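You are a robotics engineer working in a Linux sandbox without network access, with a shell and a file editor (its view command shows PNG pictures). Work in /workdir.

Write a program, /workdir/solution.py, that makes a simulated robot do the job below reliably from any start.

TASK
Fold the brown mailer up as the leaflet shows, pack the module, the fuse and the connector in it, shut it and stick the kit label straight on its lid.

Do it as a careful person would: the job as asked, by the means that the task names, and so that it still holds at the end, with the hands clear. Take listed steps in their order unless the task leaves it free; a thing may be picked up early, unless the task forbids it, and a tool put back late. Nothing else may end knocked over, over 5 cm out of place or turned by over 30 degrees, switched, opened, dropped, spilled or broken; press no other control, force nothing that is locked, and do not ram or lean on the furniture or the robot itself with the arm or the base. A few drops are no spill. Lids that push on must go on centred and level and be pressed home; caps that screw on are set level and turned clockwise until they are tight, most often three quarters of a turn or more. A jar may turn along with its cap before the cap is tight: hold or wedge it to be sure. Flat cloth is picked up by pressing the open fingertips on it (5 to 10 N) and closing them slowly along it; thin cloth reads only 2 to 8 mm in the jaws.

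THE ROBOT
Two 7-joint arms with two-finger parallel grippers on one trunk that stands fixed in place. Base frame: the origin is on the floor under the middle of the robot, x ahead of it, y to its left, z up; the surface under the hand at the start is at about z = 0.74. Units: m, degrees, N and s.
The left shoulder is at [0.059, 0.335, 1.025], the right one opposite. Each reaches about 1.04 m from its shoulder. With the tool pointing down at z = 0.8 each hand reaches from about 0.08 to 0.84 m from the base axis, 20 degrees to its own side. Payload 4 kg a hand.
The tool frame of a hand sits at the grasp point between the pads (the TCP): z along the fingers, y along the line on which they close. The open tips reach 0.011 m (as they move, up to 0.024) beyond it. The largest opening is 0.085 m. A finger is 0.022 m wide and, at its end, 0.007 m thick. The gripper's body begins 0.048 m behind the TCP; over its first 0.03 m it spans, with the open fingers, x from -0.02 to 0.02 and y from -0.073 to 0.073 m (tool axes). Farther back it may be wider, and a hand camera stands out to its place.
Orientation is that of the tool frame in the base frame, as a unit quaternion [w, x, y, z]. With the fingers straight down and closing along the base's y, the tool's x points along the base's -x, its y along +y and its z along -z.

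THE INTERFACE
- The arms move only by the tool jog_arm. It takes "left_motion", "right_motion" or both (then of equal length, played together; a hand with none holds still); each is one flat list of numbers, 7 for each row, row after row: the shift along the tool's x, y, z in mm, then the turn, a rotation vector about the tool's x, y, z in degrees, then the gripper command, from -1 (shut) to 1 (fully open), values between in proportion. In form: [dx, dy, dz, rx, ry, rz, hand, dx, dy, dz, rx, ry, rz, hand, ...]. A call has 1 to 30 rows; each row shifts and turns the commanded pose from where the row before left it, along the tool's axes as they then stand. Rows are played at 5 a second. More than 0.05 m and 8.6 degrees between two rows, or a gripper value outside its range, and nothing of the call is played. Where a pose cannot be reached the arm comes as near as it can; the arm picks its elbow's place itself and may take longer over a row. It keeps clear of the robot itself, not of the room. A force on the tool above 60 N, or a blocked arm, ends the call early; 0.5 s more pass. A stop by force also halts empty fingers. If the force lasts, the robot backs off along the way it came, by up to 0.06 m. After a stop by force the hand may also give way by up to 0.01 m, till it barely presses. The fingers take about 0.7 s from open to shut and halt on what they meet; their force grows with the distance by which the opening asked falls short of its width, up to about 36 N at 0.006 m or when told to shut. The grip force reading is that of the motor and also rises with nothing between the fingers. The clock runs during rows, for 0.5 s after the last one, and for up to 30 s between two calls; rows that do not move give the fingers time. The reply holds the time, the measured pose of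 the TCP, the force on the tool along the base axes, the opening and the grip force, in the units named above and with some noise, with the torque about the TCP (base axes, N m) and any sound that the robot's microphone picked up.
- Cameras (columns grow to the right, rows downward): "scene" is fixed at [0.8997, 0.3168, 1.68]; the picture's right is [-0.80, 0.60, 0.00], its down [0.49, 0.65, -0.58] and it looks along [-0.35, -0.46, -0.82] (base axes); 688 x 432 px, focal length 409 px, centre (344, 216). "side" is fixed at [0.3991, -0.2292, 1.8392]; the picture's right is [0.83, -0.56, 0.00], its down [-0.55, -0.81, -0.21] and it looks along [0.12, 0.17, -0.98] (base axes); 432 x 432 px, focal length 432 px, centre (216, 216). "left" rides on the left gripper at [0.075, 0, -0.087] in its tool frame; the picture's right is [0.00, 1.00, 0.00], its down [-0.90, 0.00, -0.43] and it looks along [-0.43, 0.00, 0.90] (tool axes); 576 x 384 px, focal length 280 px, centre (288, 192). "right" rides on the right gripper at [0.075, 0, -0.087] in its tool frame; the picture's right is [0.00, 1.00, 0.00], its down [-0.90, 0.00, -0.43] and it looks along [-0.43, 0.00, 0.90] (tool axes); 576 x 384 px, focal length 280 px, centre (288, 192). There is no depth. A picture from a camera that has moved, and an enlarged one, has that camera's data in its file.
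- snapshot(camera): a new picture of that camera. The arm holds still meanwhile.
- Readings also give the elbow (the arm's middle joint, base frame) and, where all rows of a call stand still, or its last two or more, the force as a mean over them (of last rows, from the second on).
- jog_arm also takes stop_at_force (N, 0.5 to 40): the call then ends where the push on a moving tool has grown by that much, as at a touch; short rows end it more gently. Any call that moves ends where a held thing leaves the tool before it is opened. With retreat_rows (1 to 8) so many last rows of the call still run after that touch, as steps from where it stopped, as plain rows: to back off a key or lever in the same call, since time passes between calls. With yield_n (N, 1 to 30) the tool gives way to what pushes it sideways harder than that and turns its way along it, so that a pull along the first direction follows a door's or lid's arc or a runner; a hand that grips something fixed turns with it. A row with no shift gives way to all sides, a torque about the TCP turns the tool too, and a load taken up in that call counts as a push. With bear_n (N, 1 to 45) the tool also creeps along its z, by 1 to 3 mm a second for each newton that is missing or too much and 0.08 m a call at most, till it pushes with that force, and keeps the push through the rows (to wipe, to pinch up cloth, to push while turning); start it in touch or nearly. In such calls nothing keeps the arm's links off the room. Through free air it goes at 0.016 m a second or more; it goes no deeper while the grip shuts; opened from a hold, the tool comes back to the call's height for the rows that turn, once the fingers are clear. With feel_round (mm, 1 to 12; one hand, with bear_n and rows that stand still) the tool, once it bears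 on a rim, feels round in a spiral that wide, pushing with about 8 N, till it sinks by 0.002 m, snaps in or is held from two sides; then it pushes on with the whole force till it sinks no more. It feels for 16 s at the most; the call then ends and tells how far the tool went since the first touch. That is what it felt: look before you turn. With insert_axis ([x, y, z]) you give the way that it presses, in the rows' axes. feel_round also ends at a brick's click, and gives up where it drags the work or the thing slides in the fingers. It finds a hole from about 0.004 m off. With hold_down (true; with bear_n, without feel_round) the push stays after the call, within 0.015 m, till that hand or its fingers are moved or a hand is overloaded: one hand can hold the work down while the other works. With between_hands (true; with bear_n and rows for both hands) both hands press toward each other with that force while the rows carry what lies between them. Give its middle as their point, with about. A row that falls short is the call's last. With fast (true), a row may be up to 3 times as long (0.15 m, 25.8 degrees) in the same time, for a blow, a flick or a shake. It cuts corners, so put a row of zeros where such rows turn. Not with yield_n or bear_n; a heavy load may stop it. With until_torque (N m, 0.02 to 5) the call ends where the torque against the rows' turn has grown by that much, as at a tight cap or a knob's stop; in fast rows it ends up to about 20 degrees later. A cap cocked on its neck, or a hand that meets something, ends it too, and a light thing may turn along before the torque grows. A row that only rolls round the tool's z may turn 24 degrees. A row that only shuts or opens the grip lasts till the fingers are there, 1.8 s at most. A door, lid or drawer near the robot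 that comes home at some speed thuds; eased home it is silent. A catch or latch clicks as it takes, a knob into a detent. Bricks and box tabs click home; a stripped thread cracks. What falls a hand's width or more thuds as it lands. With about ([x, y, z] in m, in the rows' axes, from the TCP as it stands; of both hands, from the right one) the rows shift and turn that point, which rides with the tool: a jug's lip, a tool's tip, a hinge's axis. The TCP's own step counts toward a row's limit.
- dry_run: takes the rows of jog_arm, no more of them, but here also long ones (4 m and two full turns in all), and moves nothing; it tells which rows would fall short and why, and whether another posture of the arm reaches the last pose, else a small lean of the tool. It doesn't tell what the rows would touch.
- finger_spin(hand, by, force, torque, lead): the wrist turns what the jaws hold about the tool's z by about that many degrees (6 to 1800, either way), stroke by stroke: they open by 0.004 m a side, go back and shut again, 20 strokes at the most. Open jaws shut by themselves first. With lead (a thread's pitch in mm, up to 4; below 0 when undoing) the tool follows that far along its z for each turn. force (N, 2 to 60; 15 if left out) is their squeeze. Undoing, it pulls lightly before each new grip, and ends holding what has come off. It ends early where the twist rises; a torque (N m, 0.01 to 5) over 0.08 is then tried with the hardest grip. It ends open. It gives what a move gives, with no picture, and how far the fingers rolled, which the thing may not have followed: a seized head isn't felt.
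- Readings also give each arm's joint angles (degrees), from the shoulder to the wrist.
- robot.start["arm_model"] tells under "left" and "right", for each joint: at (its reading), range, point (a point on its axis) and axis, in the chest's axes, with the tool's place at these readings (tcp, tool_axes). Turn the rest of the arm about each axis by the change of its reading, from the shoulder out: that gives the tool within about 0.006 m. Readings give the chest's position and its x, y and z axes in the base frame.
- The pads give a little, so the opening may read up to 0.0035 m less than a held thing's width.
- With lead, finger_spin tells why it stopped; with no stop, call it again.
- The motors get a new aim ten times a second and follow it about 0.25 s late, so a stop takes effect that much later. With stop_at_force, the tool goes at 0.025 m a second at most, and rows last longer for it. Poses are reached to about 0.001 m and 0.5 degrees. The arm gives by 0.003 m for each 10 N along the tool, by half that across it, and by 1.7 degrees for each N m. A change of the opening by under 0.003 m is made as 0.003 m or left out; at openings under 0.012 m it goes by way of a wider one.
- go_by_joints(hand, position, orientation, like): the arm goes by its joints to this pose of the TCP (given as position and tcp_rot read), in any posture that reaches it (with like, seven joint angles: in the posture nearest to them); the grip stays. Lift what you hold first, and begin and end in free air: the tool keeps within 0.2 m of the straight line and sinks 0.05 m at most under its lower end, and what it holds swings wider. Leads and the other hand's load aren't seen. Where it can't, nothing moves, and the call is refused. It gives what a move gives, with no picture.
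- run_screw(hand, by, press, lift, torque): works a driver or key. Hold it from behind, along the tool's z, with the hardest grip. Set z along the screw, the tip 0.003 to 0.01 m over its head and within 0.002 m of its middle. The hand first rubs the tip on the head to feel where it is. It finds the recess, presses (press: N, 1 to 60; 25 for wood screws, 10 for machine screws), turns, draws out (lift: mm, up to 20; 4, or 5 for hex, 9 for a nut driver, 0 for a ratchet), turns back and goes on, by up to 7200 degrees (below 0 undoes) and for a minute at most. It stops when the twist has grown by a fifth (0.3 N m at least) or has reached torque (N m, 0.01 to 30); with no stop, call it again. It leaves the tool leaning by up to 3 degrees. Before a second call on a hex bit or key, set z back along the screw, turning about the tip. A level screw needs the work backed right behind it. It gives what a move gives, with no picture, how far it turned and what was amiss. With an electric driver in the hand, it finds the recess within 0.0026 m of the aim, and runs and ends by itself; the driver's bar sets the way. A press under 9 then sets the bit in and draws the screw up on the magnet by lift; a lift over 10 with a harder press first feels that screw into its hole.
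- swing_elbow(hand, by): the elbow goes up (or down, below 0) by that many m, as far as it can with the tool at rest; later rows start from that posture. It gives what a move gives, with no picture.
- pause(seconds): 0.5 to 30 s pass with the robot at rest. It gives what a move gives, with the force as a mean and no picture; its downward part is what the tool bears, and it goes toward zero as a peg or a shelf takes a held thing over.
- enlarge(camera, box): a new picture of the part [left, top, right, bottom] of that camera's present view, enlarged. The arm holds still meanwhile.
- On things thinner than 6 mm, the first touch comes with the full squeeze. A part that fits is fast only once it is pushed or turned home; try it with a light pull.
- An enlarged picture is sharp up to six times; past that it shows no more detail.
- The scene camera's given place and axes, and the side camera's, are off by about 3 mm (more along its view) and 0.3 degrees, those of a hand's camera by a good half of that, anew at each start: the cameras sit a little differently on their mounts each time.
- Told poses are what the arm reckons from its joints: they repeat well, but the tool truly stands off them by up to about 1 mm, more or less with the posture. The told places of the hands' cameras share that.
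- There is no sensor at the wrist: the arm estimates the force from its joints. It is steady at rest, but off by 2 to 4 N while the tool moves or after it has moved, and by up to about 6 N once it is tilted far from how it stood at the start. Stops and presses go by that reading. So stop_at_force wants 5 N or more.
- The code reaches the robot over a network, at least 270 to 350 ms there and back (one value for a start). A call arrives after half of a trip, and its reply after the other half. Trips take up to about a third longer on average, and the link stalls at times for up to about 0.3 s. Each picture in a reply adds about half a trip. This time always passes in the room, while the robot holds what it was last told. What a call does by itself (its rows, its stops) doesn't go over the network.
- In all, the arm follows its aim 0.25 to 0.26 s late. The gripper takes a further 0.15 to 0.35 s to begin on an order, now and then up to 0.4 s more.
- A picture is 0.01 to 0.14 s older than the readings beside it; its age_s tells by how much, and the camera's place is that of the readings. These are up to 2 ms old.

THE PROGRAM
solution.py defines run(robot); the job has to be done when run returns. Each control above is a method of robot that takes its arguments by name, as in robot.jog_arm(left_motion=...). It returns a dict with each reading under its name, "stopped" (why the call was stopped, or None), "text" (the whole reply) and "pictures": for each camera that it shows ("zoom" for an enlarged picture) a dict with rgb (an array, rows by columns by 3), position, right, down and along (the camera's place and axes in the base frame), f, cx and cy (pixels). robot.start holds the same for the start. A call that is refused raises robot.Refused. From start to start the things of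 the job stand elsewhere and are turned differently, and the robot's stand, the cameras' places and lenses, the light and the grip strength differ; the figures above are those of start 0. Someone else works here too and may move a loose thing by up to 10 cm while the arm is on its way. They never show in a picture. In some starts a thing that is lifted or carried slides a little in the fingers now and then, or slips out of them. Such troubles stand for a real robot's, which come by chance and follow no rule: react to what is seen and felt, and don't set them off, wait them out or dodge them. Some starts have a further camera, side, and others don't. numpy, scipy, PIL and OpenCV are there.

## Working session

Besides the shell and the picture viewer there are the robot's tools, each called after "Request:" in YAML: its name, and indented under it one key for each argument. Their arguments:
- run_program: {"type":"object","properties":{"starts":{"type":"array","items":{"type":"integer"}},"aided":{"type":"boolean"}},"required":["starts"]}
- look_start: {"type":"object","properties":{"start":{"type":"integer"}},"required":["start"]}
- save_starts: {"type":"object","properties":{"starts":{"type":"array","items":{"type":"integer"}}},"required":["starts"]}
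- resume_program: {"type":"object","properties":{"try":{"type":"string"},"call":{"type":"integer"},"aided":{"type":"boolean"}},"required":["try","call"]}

Start 0 reads:
time_s: 0.0
left_position: [0.5065, 0.1962, 1.0223]
left_tcp_rot: [0.0, 0.0, 1.0, 0.0]
left_force: [0.0, 0.0, 0.0]
left_moment: [0.0, 0.0, 0.0]
left_finger_gap: 0.0853
left_finger_force: 0.1
left_joint angles: [-6.9, 27.2, -37.0, 81.3, 16.4, 76.9, 149.2]
left_elbow: [0.247, 0.3591, 1.401]
right_position: [0.4808, -0.2534, 1.0181]
right_tcp_rot: [0.0, 0.001, 1.0, 0.0]
right_force: [0.0, 0.0, 0.0]
right_moment: [0.0, 0.0, 0.0]
right_finger_gap: 0.0853
right_finger_force: 0.0
right_joint angles: [-25.7, 26.8, -54.4, 89.0, 22.2, 75.7, 148.6]
right_elbow: [0.2229, -0.4168, 1.403]
chest position: [0.0, -0.0002, 1.0247]
chest axes: [[1.0, 0.0, 0.0], [0.0, 1.0, 0.0], [0.0, 0.0, 1.0]]
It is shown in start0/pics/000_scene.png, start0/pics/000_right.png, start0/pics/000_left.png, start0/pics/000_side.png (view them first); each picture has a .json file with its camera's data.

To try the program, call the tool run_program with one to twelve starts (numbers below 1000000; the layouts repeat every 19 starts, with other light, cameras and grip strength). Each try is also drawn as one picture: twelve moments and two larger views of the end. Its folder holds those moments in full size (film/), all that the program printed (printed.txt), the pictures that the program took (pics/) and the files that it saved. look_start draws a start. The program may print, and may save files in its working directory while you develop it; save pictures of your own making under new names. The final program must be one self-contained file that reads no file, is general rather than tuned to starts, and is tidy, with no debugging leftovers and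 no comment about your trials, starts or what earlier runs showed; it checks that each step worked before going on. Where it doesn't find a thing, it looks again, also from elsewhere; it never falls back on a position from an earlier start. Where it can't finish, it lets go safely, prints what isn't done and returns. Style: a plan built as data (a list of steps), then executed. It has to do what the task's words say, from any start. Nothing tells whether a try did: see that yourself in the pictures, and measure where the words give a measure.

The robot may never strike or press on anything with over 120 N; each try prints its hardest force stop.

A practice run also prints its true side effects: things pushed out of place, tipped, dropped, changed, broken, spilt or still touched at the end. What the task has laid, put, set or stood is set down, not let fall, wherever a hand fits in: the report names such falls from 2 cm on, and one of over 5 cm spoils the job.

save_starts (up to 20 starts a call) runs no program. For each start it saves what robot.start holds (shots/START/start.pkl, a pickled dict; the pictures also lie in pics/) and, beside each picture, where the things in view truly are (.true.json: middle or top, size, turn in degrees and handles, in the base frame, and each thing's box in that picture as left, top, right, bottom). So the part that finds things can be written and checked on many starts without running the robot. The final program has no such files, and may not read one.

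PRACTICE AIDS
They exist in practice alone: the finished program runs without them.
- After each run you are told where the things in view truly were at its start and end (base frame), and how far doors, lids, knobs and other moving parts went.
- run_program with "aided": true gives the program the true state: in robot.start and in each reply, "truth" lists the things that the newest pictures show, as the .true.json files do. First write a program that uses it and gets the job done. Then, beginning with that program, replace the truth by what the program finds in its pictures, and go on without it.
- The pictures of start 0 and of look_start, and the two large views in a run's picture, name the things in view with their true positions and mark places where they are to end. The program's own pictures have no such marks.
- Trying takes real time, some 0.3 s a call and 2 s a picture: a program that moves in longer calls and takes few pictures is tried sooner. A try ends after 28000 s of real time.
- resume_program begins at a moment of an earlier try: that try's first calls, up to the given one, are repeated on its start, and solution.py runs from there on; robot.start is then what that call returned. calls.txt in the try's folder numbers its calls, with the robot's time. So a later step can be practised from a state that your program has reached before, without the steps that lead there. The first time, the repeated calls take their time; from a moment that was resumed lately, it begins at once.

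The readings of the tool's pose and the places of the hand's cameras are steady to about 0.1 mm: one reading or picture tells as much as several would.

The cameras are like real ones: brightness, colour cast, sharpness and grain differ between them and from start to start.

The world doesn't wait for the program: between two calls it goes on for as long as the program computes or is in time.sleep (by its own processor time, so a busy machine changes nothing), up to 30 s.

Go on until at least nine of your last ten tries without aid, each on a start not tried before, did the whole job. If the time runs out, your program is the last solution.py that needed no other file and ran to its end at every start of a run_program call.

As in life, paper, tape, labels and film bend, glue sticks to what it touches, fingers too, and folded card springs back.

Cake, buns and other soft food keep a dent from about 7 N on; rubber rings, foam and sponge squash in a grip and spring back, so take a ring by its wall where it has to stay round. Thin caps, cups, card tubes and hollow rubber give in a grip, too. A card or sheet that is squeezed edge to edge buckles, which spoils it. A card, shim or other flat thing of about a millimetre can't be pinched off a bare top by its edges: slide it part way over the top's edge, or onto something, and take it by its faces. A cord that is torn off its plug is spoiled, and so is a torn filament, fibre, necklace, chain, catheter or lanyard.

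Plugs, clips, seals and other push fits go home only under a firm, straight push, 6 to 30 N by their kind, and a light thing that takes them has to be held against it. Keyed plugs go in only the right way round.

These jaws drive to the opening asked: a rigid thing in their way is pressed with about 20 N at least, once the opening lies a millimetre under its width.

```bash
cd /workdir; ls -laR . | head -50; cat start0/pics/*.json; nproc; python3 -V
```

```text
.:
total 16
drwxr-xr-x  4 agent agent 4096 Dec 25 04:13 .
drwxr-xr-x 22 root  root  4096 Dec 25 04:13 ..
drwxr-xr-x  2 agent agent 4096 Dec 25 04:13 pics
drwxr-xr-x  3 agent agent 4096 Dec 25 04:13 start0

./pics:
total 8
drwxr-xr-x 2 agent agent 4096 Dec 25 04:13 .
drwxr-xr-x 4 agent agent 4096 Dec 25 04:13 ..

./start0:
total 12
drwxr-xr-x 3 agent agent 4096 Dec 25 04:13 .
drwxr-xr-x 4 agent agent 4096 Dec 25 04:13 ..
drwxr-xr-x 2 agent agent 4096 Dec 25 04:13 pics

./start0/pics:
total 1412
drwxr-xr-x 2 agent agent   4096 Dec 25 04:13 .
drwxr-xr-x 3 agent agent   4096 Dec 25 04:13 ..
-rw-r--r-- 1 agent agent    195 Jan  1  1970 000_left.json
-rw-r--r-- 1 agent agent 331529 Jan  1  1970 000_left.png
-rw-r--r-- 1 agent agent    197 Jan  1  1970 000_right.json
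-rw-r--r-- 1 agent agent 280894 Jan  1  1970 000_right.png
-rw-r--r-- 1 agent agent    196 Jan  1  1970 000_scene.json
-rw-r--r-- 1 agent agent 528594 Jan  1  1970 000_scene.png
-rw-r--r-- 1 agent agent    199 Jan  1  1970 000_side.json
-rw-r--r-- 1 agent agent 273844 Jan  1  1970 000_side.png
{"position": [0.4321, 0.1967, 1.1096], "right": [0.0009, 1.0, 0.0007], "down": [0.9026, -0.0011, 0.4304], "along": [0.4304, 0.0001, -0.9026], "f": 280.5, "cx": 288.0, "cy": 192.0, "age_s": 0.086}{"position": [0.4044, -0.2542, 1.1035], "right": [0.0019, 1.0, 0.0008], "down": [0.9026, -0.0022, 0.4305], "along": [0.4305, -0.0001, -0.9026], "f": 280.5, "cx": 288.0, "cy": 192.0, "age_s": 0.079}{"position": [0.8997, 0.3168, 1.68], "right": [-0.7984, 0.6021, 0.0], "down": [0.4915, 0.6517, -0.5777], "along": [-0.3479, -0.4612, -0.8163], "f": 409.3, "cx": 344.0, "cy": 216.0, "age_s": 0.104}{"position": [0.3991, -0.2292, 1.8392], "right": [0.8294, -0.5587, 0.0], "down": [-0.5466, -0.8114, -0.2071], "along": [0.1157, 0.1718, -0.9783], "f": 432.1, "cx": 216.0, "cy": 216.0, "age_s": 0.087}2
Python 3.13.15
```

View /workdir/start0/pics/000_scene.png

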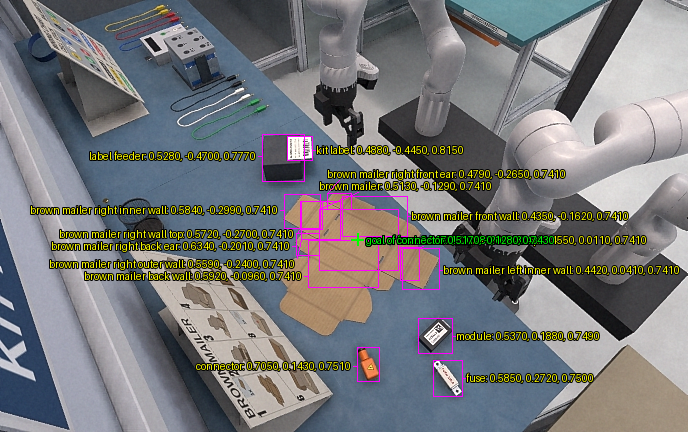

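View /workdir/start0/pics/000_right.png

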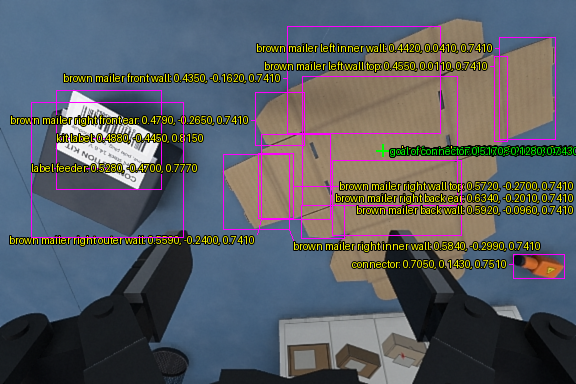

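View /workdir/start0/pics/000_left.png

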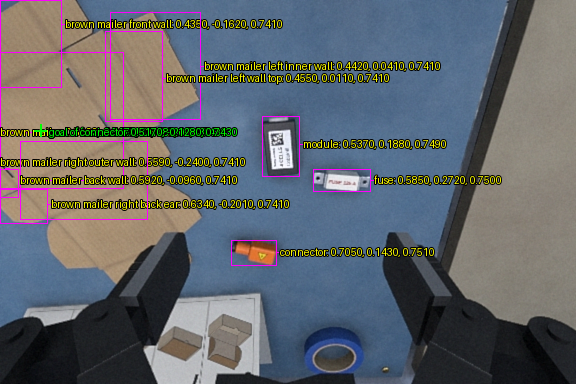

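View /workdir/start0/pics/000_side.png

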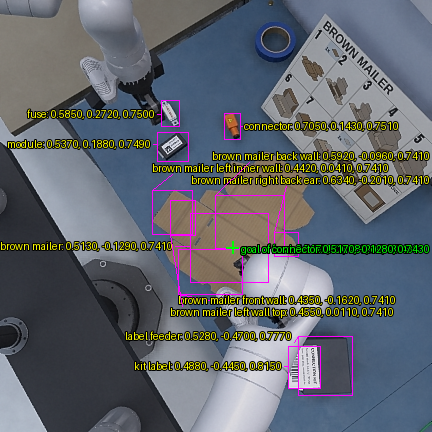

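Request:
save_starts:
  starts: [0,1,2,3,4,5,6,7,8,9,10,11,12,13,14,15,16,17,18]

```text
shots/0: start.pkl, pics/000_scene.true.json, pics/000_right.true.json, pics/000_left.true.json, pics/000_side.true.json
shots/1: start.pkl, pics/000_scene.true.json, pics/000_right.true.json, pics/000_left.true.json, pics/000_side.true.json
shots/2: start.pkl, pics/000_scene.true.json, pics/000_right.true.json, pics/000_left.true.json, pics/000_side.true.json
shots/3: start.pkl, pics/000_scene.true.json, pics/000_right.true.json, pics/000_left.true.json, pics/000_side.true.json
shots/4: start.pkl, pics/000_scene.true.json, pics/000_right.true.json, pics/000_left.true.json, pics/000_side.true.json
shots/5: start.pkl, pics/000_scene.true.json, pics/000_right.true.json, pics/000_left.true.json, pics/000_side.true.json
shots/6: start.pkl, pics/000_scene.true.json, pics/000_right.true.json, pics/000_left.true.json, pics/000_side.true.json
shots/7: start.pkl, pics/000_scene.true.json, pics/000_right.true.json, pics/000_left.true.json, pics/000_side.true.json
shots/8: start.pkl, pics/000_scene.true.json, pics/000_right.true.json, pics/000_left.true.json, pics/000_side.true.json
shots/9: start.pkl, pics/000_scene.true.json, pics/000_right.true.json, pics/000_left.true.json, pics/000_side.true.json
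shots/10: start.pkl, pics/000_scene.true.json, pics/000_right.true.json, pics/000_left.true.json, pics/000_side.true.json
shots/11: start.pkl, pics/000_scene.true.json, pics/000_right.true.json, pics/000_left.true.json, pics/000_side.true.json
shots/12: start.pkl, pics/000_scene.true.json, pics/000_right.true.json, pics/000_left.true.json, pics/000_side.true.json
shots/13: start.pkl, pics/000_scene.true.json, pics/000_right.true.json, pics/000_left.true.json, pics/000_side.true.json
shots/14: start.pkl, pics/000_scene.true.json, pics/000_right.true.json, pics/000_left.true.json, pics/000_side.true.json
shots/15: start.pkl, pics/000_scene.true.json, pics/000_right.true.json, pics/000_left.true.json, pics/000_side.true.json
shots/16: start.pkl, pics/000_scene.true.json, pics/000_right.true.json, pics/000_left.true.json, pics/000_side.true.json
shots/17: start.pkl, pics/000_scene.true.json, pics/000_right.true.json, pics/000_left.true.json, pics/000_side.true.json
shots/18: start.pkl, pics/000_scene.true.json, pics/000_right.true.json, pics/000_left.true.json, pics/000_side.true.json
```

```bash
cd /workdir; ls -R shots/0; cat shots/0/pics/000_scene.true.json; echo; python3 -c "
import pickle
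s=pickle.load(open('shots/0/start.pkl','rb'))
for k,v in s.items():
    if k=='pictures': print({a:{x:(y.shape if hasattr(y,'shape') and x=='rgb' else y) for x,y in b.items()} for a,b in v.items()})
    else: print(k,v)
"; pip list 2>/dev/null
```

```text
shots/0:
pics
start.pkl

shots/0/pics:
000_left.json
000_left.png
000_left.true.json
000_right.json
000_right.png
000_right.true.json
000_scene.json
000_scene.png
000_scene.true.json
000_side.json
000_side.png
000_side.true.json
{"time_s": 0.0, "things": [{"name": "brown mailer", "centre": [0.513, -0.129, 0.741], "size": [0.181, 0.113, 0.003], "yaw": -67.0, "tilt": 0, "foot_top_z": [0.74, 0.743], "box": [319, 209, 398, 270]}, {"name": "module", "centre": [0.537, 0.188, 0.749], "size": [0.076, 0.042, 0.018], "yaw": -176.0, "tilt": 0, "foot_top_z": [0.74, 0.758], "box": [418, 318, 452, 353]}, {"name": "brown mailer inside", "top": [0.517, -0.128, 0.743], "size": [0.137, 0.086], "yaw": -67.0}, {"name": "fuse", "centre": [0.585, 0.272, 0.75], "size": [0.078, 0.022, 0.02], "yaw": 85.0, "tilt": 0, "foot_top_z": [0.74, 0.76], "box": [433, 360, 462, 396]}, {"name": "connector", "centre": [0.705, 0.143, 0.751], "size": [0.068, 0.028, 0.022], "yaw": -105.0, "tilt": 0, "foot_top_z": [0.74, 0.762], "box": [357, 347, 379, 381]}, {"name": "kit label", "centre": [0.488, -0.445, 0.815], "size": [0.09, 0.07, 0.0], "yaw": -123.0, "tilt": 0, "foot_top_z": [0.815, 0.816], "box": [287, 136, 312, 160]}, {"name": "brown mailer right front ear", "centre": [0.479, -0.265, 0.741], "handles": [[0.49, -0.282, 0.741]], "moves": "turns", "axis": [-0.92, -0.38, 0.0], "pivot": [0.467, -0.243, 0.741], "now": -0.0, "shut_open": [90.0, 0.0], "box": [327, 193, 351, 209]}, {"name": "brown mailer right outer wall", "centre": [0.559, -0.24, 0.741], "moves":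 "turns", "axis": [-0.92, -0.38, 0.0], "pivot": [0.548, -0.213, 0.741], "now": -0.0, "shut_open": [90.0, 0.0], "box": [301, 201, 340, 239]}, {"name": "brown mailer right wall top", "centre": [0.572, -0.27, 0.741], "moves": "turns", "axis": [-0.92, -0.38, 0.0], "pivot": [0.57, -0.267, 0.741], "now": 0.0, "shut_open": [90.0, 0.0], "box": [300, 201, 322, 229]}, {"name": "brown mailer front wall", "centre": [0.435, -0.162, 0.741], "moves": "turns", "axis": [-0.38, 0.92, 0.0], "pivot": [0.461, -0.151, 0.741], "now": 0.0, "shut_open": [90.0, 0.0], "box": [342, 196, 407, 236]}, {"name": "brown mailer right inner wall", "centre": [0.584, -0.299, 0.741], "handles": [[0.592, -0.318, 0.741]], "moves": "turns", "axis": [-0.92, -0.38, 0.0], "pivot": [0.573, -0.273, 0.741], "now": 0.0, "shut_open": [90.0, 0.0], "box": [284, 194, 320, 228]}, {"name": "brown mailer right back ear", "centre": [0.634, -0.201, 0.741], "handles": [[0.638, -0.22, 0.741]], "moves": "turns", "axis": [-0.92, -0.38, 0.0], "pivot": [0.626, -0.177, 0.741], "now": 0.0, "shut_open": [90.0, 0.0], "box": [296, 233, 319, 255]}, {"name": "brown mailer left inner wall", "centre": [0.442, 0.041, 0.741], "handles": [[0.434, 0.06, 0.741]], "moves": "turns", "axis": [0.92, 0.38, 0.0], "pivot": [0.453, 0.014, 0.741], "now": 0.0, "shut_open": [90.0, 0.0], "box": [402, 248, 439, 289]}, {"name": "label feeder", "centre": [0.528, -0.47, 0.777], "size": [0.12, 0.118, 0.075], "yaw": -123.0, "tilt": 0, "foot_top_z": [0.74, 0.815], "box": [262, 134, 304, 181]}, {"name": "brown mailer back wall", "centre": [0.592, -0.096, 0.741], "moves": "turns", "axis": [0.38, -0.92, 0.0], "pivot": [0.565, -0.108, 0.741], "now": -0.0, "shut_open": [90.0, 0.0], "box": [308, 240, 378, 287]}, {"name": "brown mailer left wall top", "centre": [0.455, 0.011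, 0.741], "moves": "turns", "axis": [0.92, 0.38, 0.0], "pivot": [0.456, 0.008, 0.741], "now": 0.0, "shut_open": [90.0, 0.0], "box": [400, 247, 419, 280]}]}
stopped None
text time_s: 0.0
left_position: [0.5065, 0.1962, 1.0223]
left_tcp_rot: [0.0, 0.0, 1.0, 0.0]
left_force: [0.0, 0.0, 0.0]
left_moment: [0.0, 0.0, 0.0]
left_finger_gap: 0.0853
left_finger_force: 0.1
left_joint angles: [-6.9, 27.2, -37.0, 81.3, 16.4, 76.9, 149.2]
left_elbow: [0.247, 0.3591, 1.401]
right_position: [0.4808, -0.2534, 1.0181]
right_tcp_rot: [0.0, 0.001, 1.0, 0.0]
right_force: [0.0, 0.0, 0.0]
right_moment: [0.0, 0.0, 0.0]
right_finger_gap: 0.0853
right_finger_force: 0.0
right_joint angles: [-25.7, 26.8, -54.4, 89.0, 22.2, 75.7, 148.6]
right_elbow: [0.2229, -0.4168, 1.403]
chest position: [0.0, -0.0002, 1.0247]
chest axes: [[1.0, 0.0, 0.0], [0.0, 1.0, 0.0], [0.0, 0.0, 1.0]]
time_s 0.0
left_position [0.5065, 0.1962, 1.0223]
left_tcp_rot [0.0, 0.0, 1.0, 0.0]
left_force [0.0, 0.0, 0.0]
left_moment [0.0, 0.0, 0.0]
left_finger_gap 0.0853
left_finger_force 0.1
left_joint angles [-6.9, 27.2, -37.0, 81.3, 16.4, 76.9, 149.2]
left_elbow [0.247, 0.3591, 1.401]
right_position [0.4808, -0.2534, 1.0181]
right_tcp_rot [0.0, 0.001, 1.0, 0.0]
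right_force [0.0, 0.0, 0.0]
right_moment [0.0, 0.0, 0.0]
right_finger_gap 0.0853
right_finger_force 0.0
right_joint angles [-25.7, 26.8, -54.4, 89.0, 22.2, 75.7, 148.6]
right_elbow [0.2229, -0.4168, 1.403]
chest position [0.0, -0.0002, 1.0247]
chest axes [[1.0, 0.0, 0.0], [0.0, 1.0, 0.0], [0.0, 0.0, 1.0]]
{'scene': {'position': array([0.8997, 0.3168, 1.68  ]), 'right': array([-0.7984,  0.6021,  0.    ]), 'down': array([ 0.4915,  0.6517, -0.5777]), 'along': array([-0.3479, -0.4612, -0.8163]), 'f': 409.3, 'cx': 344.0, 'cy': 216.0, 'age_s': 0.104, 'rgb': (432, 688, 3)}, 'right': {'position': array([ 0.4044, -0.2542,  1.1035]), 'right': array([1.9e-03, 1.0e+00, 8.0e-04]), 'down': array([ 0.9026, -0.0022,  0.4305]), 'along': array([ 4.305e-01, -1.000e-04, -9.026e-01]), 'f': 280.5, 'cx': 288.0, 'cy': 192.0, 'age_s': 0.079, 'rgb': (384, 576, 3)}, 'left': {'position': array([0.4321, 0.1967, 1.1096]), 'right': array([9.e-04, 1.e+00, 7.e-04]), 'down': array([ 0.9026, -0.0011,  0.4304]), 'along': array([ 4.304e-01,  1.000e-04, -9.026e-01]), 'f': 280.5, 'cx': 288.0, 'cy': 192.0, 'age_s': 0.086, 'rgb': (384, 576, 3)}, 'side': {'position': array([ 0.3991, -0.2292,  1.8392]), 'right': array([ 0.8294, -0.5587,  0.    ]), 'down': array([-0.5466, -0.8114, -0.2071]), 'along': array([ 0.1157,  0.1718, -0.9783]), 'f': 432.1, 'cx': 216.0, 'cy': 216.0, 'age_s': 0.087, 'rgb': (432, 432, 3)}}
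arm_model {'left': {'at': [-6.86, 27.18, -37.05, 81.31, 16.37, 76.95, 149.18], 'range': [[-175.0, 175.0], [-126.0, 126.0], [-175.0, 175.0], [2.0, 145.0], [-175.0, 175.0], [-117.0, 117.0], [-175.0, 175.0]], 'point': [[0.06, 0.33, -0.1284], [0.0594, 0.3353, 0.0], [0.154, 0.3531, 0.1872], [0.2466, 0.3591, 0.3761], [0.4182, 0.2496, 0.3307], [0.5067, 0.1966, 0.3068], [0.5066, 0.1964, 0.1394]], 'axis': [[0.0, 0.0, -1.0], [-0.1194, 0.9928, 0.0], [0.4535, 0.0545, 0.8896], [0.4368, 0.8564, -0.2752], [0.8365, -0.4993, -0.2259], [0.5124, 0.8588, -0.0006], [-0.0003, -0.0005, -1.0]], 'slides': [False, False, False, False, False, False, False], 'tcp': [0.5065, 0.1963, -0.0027], 'tool_axes': [[-1.0, 0.0, 0.0003], [0.0, 1.0, -0.0005], [-0.0003, -0.0005, -1.0]]}, 'right': {'at': [-25.67, 26.78, -54.35, 88.97, 22.21, 75.74, 148.63], 'range': [[-175.0, 175.0], [-126.0, 126.0], [-175.0, 175.0], [2.0, 145.0], [-175.0, 175.0], [-117.0, 117.0], [-175.0, 175.0]], 'point': [[0.06, -0.33, -0.1284], [0.0577, -0.3348, 0.0], [0.1403, -0.3816, 0.1878], [0.2232, -0.4174, 0.378], [0.3932, -0.3071, 0.3289], [0.4809, -0.2536, 0.3028], [0.4808, -0.2535, 0.1354]], 'axis': [[0.0, 0.0, 1.0], [0.4332, 0.9013, 0.0], [-0.406, 0.1952, -0.8928], [-0.4014, 0.8395, 0.3661], [-0.8281, -0.5034, 0.2465], [-0.5195, 0.8544, -0.0003], [0.0, 0.0004, 1.0]], 'slides': [False, False, False, False, False, False, False], 'tcp': [0.4808, -0.2536, -0.0067], 'tool_axes': [[-1.0, 0.0012, 0.0], [0.0012, 1.0, -0.0004], [0.0, -0.0004, -1.0]]}}
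```

```bash
cd /workdir; mkdir -p tmp; python3 -c "
import pickle, cv2, numpy as np, json
ims=[]
for i in range(19):
    s=pickle.load(open(f'shots/{i}/start.pkl','rb'))
    T={}
    for c in s['pictures']:
        for t in json.load(open(f'shots/{i}/pics/000_{c}.true.json'))['things']: T[t['name']]=t
    print(i, list(s['pictures']), s['chest position'], s['left_position'], s['right_position'], s['pictures']['scene']['position'], s['pictures']['scene']['f'],s['pictures']['left']['f'])
    for n in T:
        if 'size' in T[n]: print('    ',n, T[n].get('centre',T[n].get('top')), T[n]['size'], T[n]['yaw'])
    ims.append(s['pictures']['scene']['rgb'])
print(set(i.shape for i in ims))
for k in range(0,19,6):
    g=ims[k:k+6]
    g=[cv2.resize(x,(688,432)) for x in g]
    while len(g)<6: g.append(np.zeros_like(g[0]))
    cv2.imwrite(f'tmp/sc{k}.png', np.vstack([np.hstack(g[j:j+2]) for j in (0,2,4)])[:,:,::-1])
"
```

```text
0 ['scene', 'right', 'left', 'side'] [0.0, -0.0002, 1.0247] [0.5065, 0.1962, 1.0223] [0.4808, -0.2534, 1.0181] [0.8997 0.3168 1.68  ] 409.3 280.5
     brown mailer [0.513, -0.129, 0.741] [0.181, 0.113, 0.003] -67.0
     module [0.537, 0.188, 0.749] [0.076, 0.042, 0.018] -176.0
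     brown mailer inside [0.517, -0.128, 0.743] [0.137, 0.086] -67.0
     fuse [0.585, 0.272, 0.75] [0.078, 0.022, 0.02] 85.0
     connector [0.705, 0.143, 0.751] [0.068, 0.028, 0.022] -105.0
     kit label [0.488, -0.445, 0.815] [0.09, 0.07, 0.0] -123.0
     label feeder [0.528, -0.47, 0.777] [0.12, 0.118, 0.075] -123.0
1 ['scene', 'right', 'left', 'side'] [0.0001, -0.0001, 1.0248] [0.4765, 0.408, 1.0197] [0.4523, -0.0821, 1.0428] [ 0.3684 -0.677   1.5173] 447.4 280.5
     brown mailer [0.355, -0.033, 0.741] [0.181, 0.113, 0.003] -64.0
     module [0.281, 0.294, 0.749] [0.076, 0.042, 0.018] -149.0
     brown mailer inside [0.359, -0.031, 0.743] [0.137, 0.086] -64.0
     fuse [0.474, 0.431, 0.75] [0.078, 0.022, 0.02] 64.0
     connector [0.386, 0.253, 0.751] [0.068, 0.028, 0.022] -72.0
     kit label [0.311, -0.339, 0.815] [0.09, 0.07, 0.0] -78.0
2 ['scene', 'right', 'left', 'side'] [0.0, 0.0, 1.0248] [0.4498, 0.0956, 1.0659] [0.5303, -0.4099, 1.0094] [0.3522 0.5386 1.3182] 556.6 280.5
     brown mailer [0.5, -0.209, 0.741] [0.181, 0.113, 0.003] -83.0
     module [0.655, 0.1, 0.749] [0.076, 0.042, 0.018] -85.0
     brown mailer inside [0.504, -0.209, 0.743] [0.137, 0.086] -83.0
     fuse [0.736, 0.083, 0.75] [0.078, 0.022, 0.02] -93.0
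     connector [0.541, 0.092, 0.751] [0.068, 0.028, 0.022] 179.0
     kit label [0.569, -0.433, 0.815] [0.09, 0.07, 0.0] -128.0
     label feeder [0.606, -0.463, 0.777] [0.12, 0.118, 0.075] -128.0
3 ['scene', 'right', 'left', 'side'] [0.0001, 0.0001, 1.0247] [0.4827, 0.2494, 1.0429] [0.5004, -0.2112, 1.0592] [ 0.1558 -0.7598  1.4394] 533.7 280.5
     brown mailer [0.531, -0.097, 0.741] [0.181, 0.113, 0.003] -99.0
     module [0.51, 0.223, 0.749] [0.076, 0.042, 0.018] 53.0
     brown mailer inside [0.535, -0.097, 0.743] [0.137, 0.086] -99.0
     fuse [0.58, 0.363, 0.75] [0.078, 0.022, 0.02] 25.0
     connector [0.666, 0.168, 0.751] [0.068, 0.028, 0.022] 119.0
     kit label [0.495, -0.454, 0.815] [0.09, 0.07, 0.0] -119.0
4 ['scene', 'right', 'left', 'side'] [-0.0, -0.0, 1.0248] [0.5512, 0.5132, 0.9777] [0.3753, -0.0282, 1.0208] [0.2425 0.7959 1.4561] 466.1 280.5
     brown mailer [0.448, 0.055, 0.741] [0.181, 0.113, 0.003] -71.0
     module [0.611, 0.402, 0.749] [0.076, 0.042, 0.018] 122.0
     brown mailer inside [0.452, 0.056, 0.743] [0.137, 0.086] -71.0
     fuse [0.457, 0.342, 0.75] [0.078, 0.022, 0.02] 18.0
     connector [0.365, 0.367, 0.751] [0.068, 0.028, 0.022] -89.0
     kit label [0.461, -0.242, 0.815] [0.09, 0.07, 0.0] -92.0
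     label feeder [0.509, -0.244, 0.777] [0.12, 0.118, 0.075] -92.0
5 ['scene', 'right', 'left', 'side'] [-0.0, 0.0, 1.0247] [0.5071, 0.4124, 1.0139] [0.5271, -0.132, 0.9781] [-0.4122 -0.9975  1.9469] 593.5 280.5
     brown mailer [0.288, 0.003, 0.741] [0.181, 0.113, 0.003] -88.0
     module [0.372, 0.314, 0.749] [0.076, 0.042, 0.018] 131.0
     brown mailer inside [0.292, 0.003, 0.743] [0.137, 0.086] -88.0
     fuse [0.484, 0.216, 0.75] [0.078, 0.022, 0.02] -40.0
     connector [0.501, 0.307, 0.751] [0.068, 0.028, 0.022] 129.0
     kit label [0.458, -0.321, 0.815] [0.09, 0.07, 0.0] -124.0
     label feeder [0.498, -0.348, 0.777] [0.12, 0.118, 0.075] -124.0
     leaflet [0.772, 0.037, 0.873] [0.42, 0.193, 0.265] -91.0
6 ['scene', 'right', 'left', 'side'] [0.0001, 0.0001, 1.0248] [0.4557, 0.296, 1.0333] [0.3753, -0.0182, 1.027] [ 0.7027 -0.4614  1.6231] 395.1 280.5
     brown mailer [0.419, 0.086, 0.741] [0.181, 0.113, 0.003] -116.0
     module [0.575, 0.405, 0.749] [0.076, 0.042, 0.018] -168.0
     brown mailer inside [0.422, 0.084, 0.743] [0.137, 0.086] -116.0
     fuse [0.515, 0.331, 0.75] [0.078, 0.022, 0.02] -153.0
     connector [0.632, 0.279, 0.751] [0.068, 0.028, 0.022] -178.0
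     kit label [0.522, -0.324, 0.815] [0.09, 0.07, 0.0] -66.0
7 ['scene', 'right', 'left', 'side'] [-0.0001, 0.0, 1.0248] [0.4507, 0.4361, 1.0813] [0.3736, -0.0478, 1.0258] [ 0.2086 -0.4556  1.607 ] 475.1 280.5
     brown mailer [0.47, 0.029, 0.741] [0.181, 0.113, 0.003] 61.0
     module [0.402, 0.503, 0.749] [0.076, 0.042, 0.018] 127.0
     brown mailer inside [0.466, 0.031, 0.743] [0.137, 0.086] 61.0
     fuse [0.306, 0.344, 0.75] [0.078, 0.022, 0.02] 171.0
     connector [0.614, 0.29, 0.751] [0.068, 0.028, 0.022] -180.0
     kit label [0.525, -0.259, 0.815] [0.09, 0.07, 0.0] -78.0
8 ['scene', 'right', 'left', 'side'] [0.0, -0.0001, 1.0249] [0.4675, 0.2772, 1.0773] [0.5134, -0.1802, 1.0373] [0.2586 0.9621 1.6202] 593.5 280.5
     brown mailer [0.388, 0.01, 0.741] [0.181, 0.113, 0.003] -60.0
     module [0.631, 0.289, 0.749] [0.076, 0.042, 0.018] -137.0
     brown mailer inside [0.391, 0.012, 0.743] [0.137, 0.086] -60.0
     fuse [0.388, 0.283, 0.75] [0.078, 0.022, 0.02] -173.0
     connector [0.536, 0.254, 0.751] [0.068, 0.028, 0.022] 180.0
     kit label [0.518, -0.344, 0.815] [0.09, 0.07, 0.0] -63.0
     label feeder [0.561, -0.321, 0.777] [0.12, 0.118, 0.075] -63.0
     leaflet [0.794, -0.029, 0.873] [0.42, 0.193, 0.265] -97.0
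9 ['scene', 'right', 'left', 'side'] [-0.0001, -0.0, 1.0247] [0.4733, 0.2671, 1.0282] [0.443, -0.1232, 1.0473] [-0.018   1.7977  1.9809] 593.5 280.5
     brown mailer [0.461, -0.043, 0.741] [0.181, 0.113, 0.003] 141.0
     module [0.5, 0.316, 0.749] [0.076, 0.042, 0.018] -69.0
     brown mailer inside [0.459, -0.046, 0.743] [0.137, 0.086] 141.0
     fuse [0.397, 0.313, 0.75] [0.078, 0.022, 0.02] -158.0
     connector [0.555, 0.176, 0.751] [0.068, 0.028, 0.022] -126.0
     kit label [0.324, -0.421, 0.815] [0.09, 0.07, 0.0] -55.0
10 ['scene', 'right', 'left', 'side'] [0.0001, 0.0, 1.0249] [0.5225, 0.1489, 0.9816] [0.5263, -0.2561, 1.0003] [-0.013   0.2763  1.4549] 524.9 280.5
     brown mailer [0.593, -0.166, 0.741] [0.181, 0.113, 0.003] 120.0
     module [0.619, 0.118, 0.749] [0.076, 0.042, 0.018] 65.0
     brown mailer inside [0.59, -0.168, 0.743] [0.137, 0.086] 120.0
     fuse [0.727, 0.053, 0.75] [0.078, 0.022, 0.02] -110.0
     connector [0.491, 0.142, 0.751] [0.068, 0.028, 0.022] -94.0
     kit label [0.512, -0.43, 0.815] [0.09, 0.07, 0.0] -110.0
     label feeder [0.557, -0.446, 0.777] [0.12, 0.118, 0.075] -110.0
11 ['scene', 'right', 'left', 'side'] [-0.0, -0.0, 1.0247] [0.4789, 0.2569, 1.0796] [0.4461, -0.1113, 1.0701] [ 0.3171 -0.8041  1.3642] 503.2 280.5
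     brown mailer [0.647, -0.022, 0.741] [0.181, 0.113, 0.003] 68.0
     module [0.704, 0.374, 0.749] [0.076, 0.042, 0.018] -46.0
     brown mailer inside [0.643, -0.021, 0.743] [0.137, 0.086] 68.0
     fuse [0.455, 0.186, 0.75] [0.078, 0.022, 0.02] -14.0
     connector [0.565, 0.336, 0.751] [0.068, 0.028, 0.022] 176.0
     kit label [0.421, -0.346, 0.815] [0.09, 0.07, 0.0] -105.0
     label feeder [0.468, -0.358, 0.777] [0.12, 0.118, 0.075] -105.0
12 ['scene', 'right', 'left', 'side'] [0.0, -0.0001, 1.0248] [0.558, 0.4289, 1.0186] [0.3748, -0.0321, 1.0705] [0.0426 0.9585 1.7348] 593.5 280.5
     brown mailer [0.342, 0.019, 0.741] [0.181, 0.113, 0.003] -81.0
     module [0.39, 0.364, 0.749] [0.076, 0.042, 0.018] -174.0
     brown mailer inside [0.346, 0.02, 0.743] [0.137, 0.086] -81.0
     fuse [0.551, 0.325, 0.75] [0.078, 0.022, 0.02] 159.0
     connector [0.47, 0.302, 0.751] [0.068, 0.028, 0.022] -73.0
     kit label [0.293, -0.362, 0.815] [0.09, 0.07, 0.0] -51.0
     masking tape [0.797, 0.385, 0.752] [0.112, 0.112, 0.025] -82.0
13 ['scene', 'right', 'left', 'side'] [-0.0001, -0.0, 1.0248] [0.5095, 0.2836, 1.0312] [0.5264, -0.1363, 0.9881] [0.1612 1.0819 1.5775] 593.5 280.5
     brown mailer [0.527, 0.026, 0.741] [0.181, 0.113, 0.003] -45.0
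     module [0.497, 0.41, 0.749] [0.076, 0.042, 0.018] 43.0
     brown mailer inside [0.529, 0.029, 0.743] [0.137, 0.086] -45.0
     fuse [0.492, 0.294, 0.75] [0.078, 0.022, 0.02] 167.0
     connector [0.594, 0.303, 0.751] [0.068, 0.028, 0.022] 148.0
     kit label [0.444, -0.363, 0.815] [0.09, 0.07, 0.0] -94.0
     label feeder [0.492, -0.366, 0.777] [0.12, 0.118, 0.075] -94.0
14 ['scene', 'right', 'left', 'side'] [0.0001, 0.0001, 1.0246] [0.4542, 0.2984, 1.0353] [0.3737, -0.0427, 1.0311] [-0.0497 -1.1601  2.0038] 593.5 280.5
     brown mailer [0.533, 0.072, 0.741] [0.181, 0.113, 0.003] -111.0
     module [0.692, 0.407, 0.749] [0.076, 0.042, 0.018] 132.0
     brown mailer inside [0.537, 0.071, 0.743] [0.137, 0.086] -111.0
     fuse [0.501, 0.385, 0.75] [0.078, 0.022, 0.02] 21.0
     connector [0.438, 0.29, 0.751] [0.068, 0.028, 0.022] 9.0
     kit label [0.447, -0.357, 0.815] [0.09, 0.07, 0.0] -109.0
15 ['scene', 'right', 'left', 'side'] [-0.0001, 0.0002, 1.0248] [0.496, 0.2219, 1.0531] [0.5032, -0.2059, 1.0369] [-0.2258  0.8396  2.248 ] 593.5 280.5
     brown mailer [0.462, -0.095, 0.741] [0.181, 0.113, 0.003] 67.0
     module [0.409, 0.411, 0.749] [0.076, 0.042, 0.018] 168.0
     brown mailer inside [0.458, -0.094, 0.743] [0.137, 0.086] 67.0
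     fuse [0.362, 0.254, 0.75] [0.078, 0.022, 0.02] -119.0
     connector [0.475, 0.176, 0.751] [0.068, 0.028, 0.022] 127.0
     kit label [0.437, -0.381, 0.815] [0.09, 0.07, 0.0] -82.0
     label feeder [0.484, -0.374, 0.777] [0.12, 0.118, 0.075] -82.0
16 ['scene', 'right', 'left', 'side'] [0.0, -0.0001, 1.0247] [0.4841, 0.5753, 1.0281] [0.3767, -0.0071, 1.0588] [0.0091 0.7507 1.5837] 461.1 280.5
     brown mailer [0.354, 0.114, 0.741] [0.181, 0.113, 0.003] -107.0
     module [0.381, 0.504, 0.749] [0.076, 0.042, 0.018] 46.0
     brown mailer inside [0.358, 0.112, 0.743] [0.137, 0.086] -107.0
     fuse [0.305, 0.36, 0.75] [0.078, 0.022, 0.02] 29.0
     connector [0.51, 0.33, 0.751] [0.068, 0.028, 0.022] 156.0
     kit label [0.28, -0.229, 0.815] [0.09, 0.07, 0.0] -113.0
     label feeder [0.324, -0.248, 0.777] [0.12, 0.118, 0.075] -113.0
17 ['scene', 'right', 'left', 'side'] [0.0, 0.0001, 1.0246] [0.4894, 0.2379, 1.0403] [0.5019, -0.2095, 0.9923] [ 0.9267 -0.5553  1.6131] 441.6 280.5
     brown mailer [0.598, -0.126, 0.741] [0.181, 0.113, 0.003] 107.0
     module [0.506, 0.246, 0.749] [0.076, 0.042, 0.018] 160.0
     brown mailer inside [0.595, -0.127, 0.743] [0.137, 0.086] 107.0
     fuse [0.414, 0.278, 0.75] [0.078, 0.022, 0.02] 119.0
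     connector [0.683, 0.136, 0.751] [0.068, 0.028, 0.022] -78.0
     kit label [0.44, -0.45, 0.815] [0.09, 0.07, 0.0] -125.0
18 ['scene', 'right', 'left', 'side'] [0.0, 0.0001, 1.0247] [0.463, 0.2851, 1.0262] [0.5225, -0.1502, 0.9927] [ 0.4119 -0.7467  1.4354] 565.6 280.5
     brown mailer [0.615, 0.012, 0.741] [0.181, 0.113, 0.003] 139.0
     module [0.575, 0.318, 0.749] [0.076, 0.042, 0.018] -40.0
     brown mailer inside [0.612, 0.009, 0.743] [0.137, 0.086] 139.0
     fuse [0.722, 0.196, 0.75] [0.078, 0.022, 0.02] -73.0
     connector [0.454, 0.24, 0.751] [0.068, 0.028, 0.022] 91.0
     kit label [0.728, -0.336, 0.815] [0.09, 0.07, 0.0] -80.0
{(432, 688, 3)}
```

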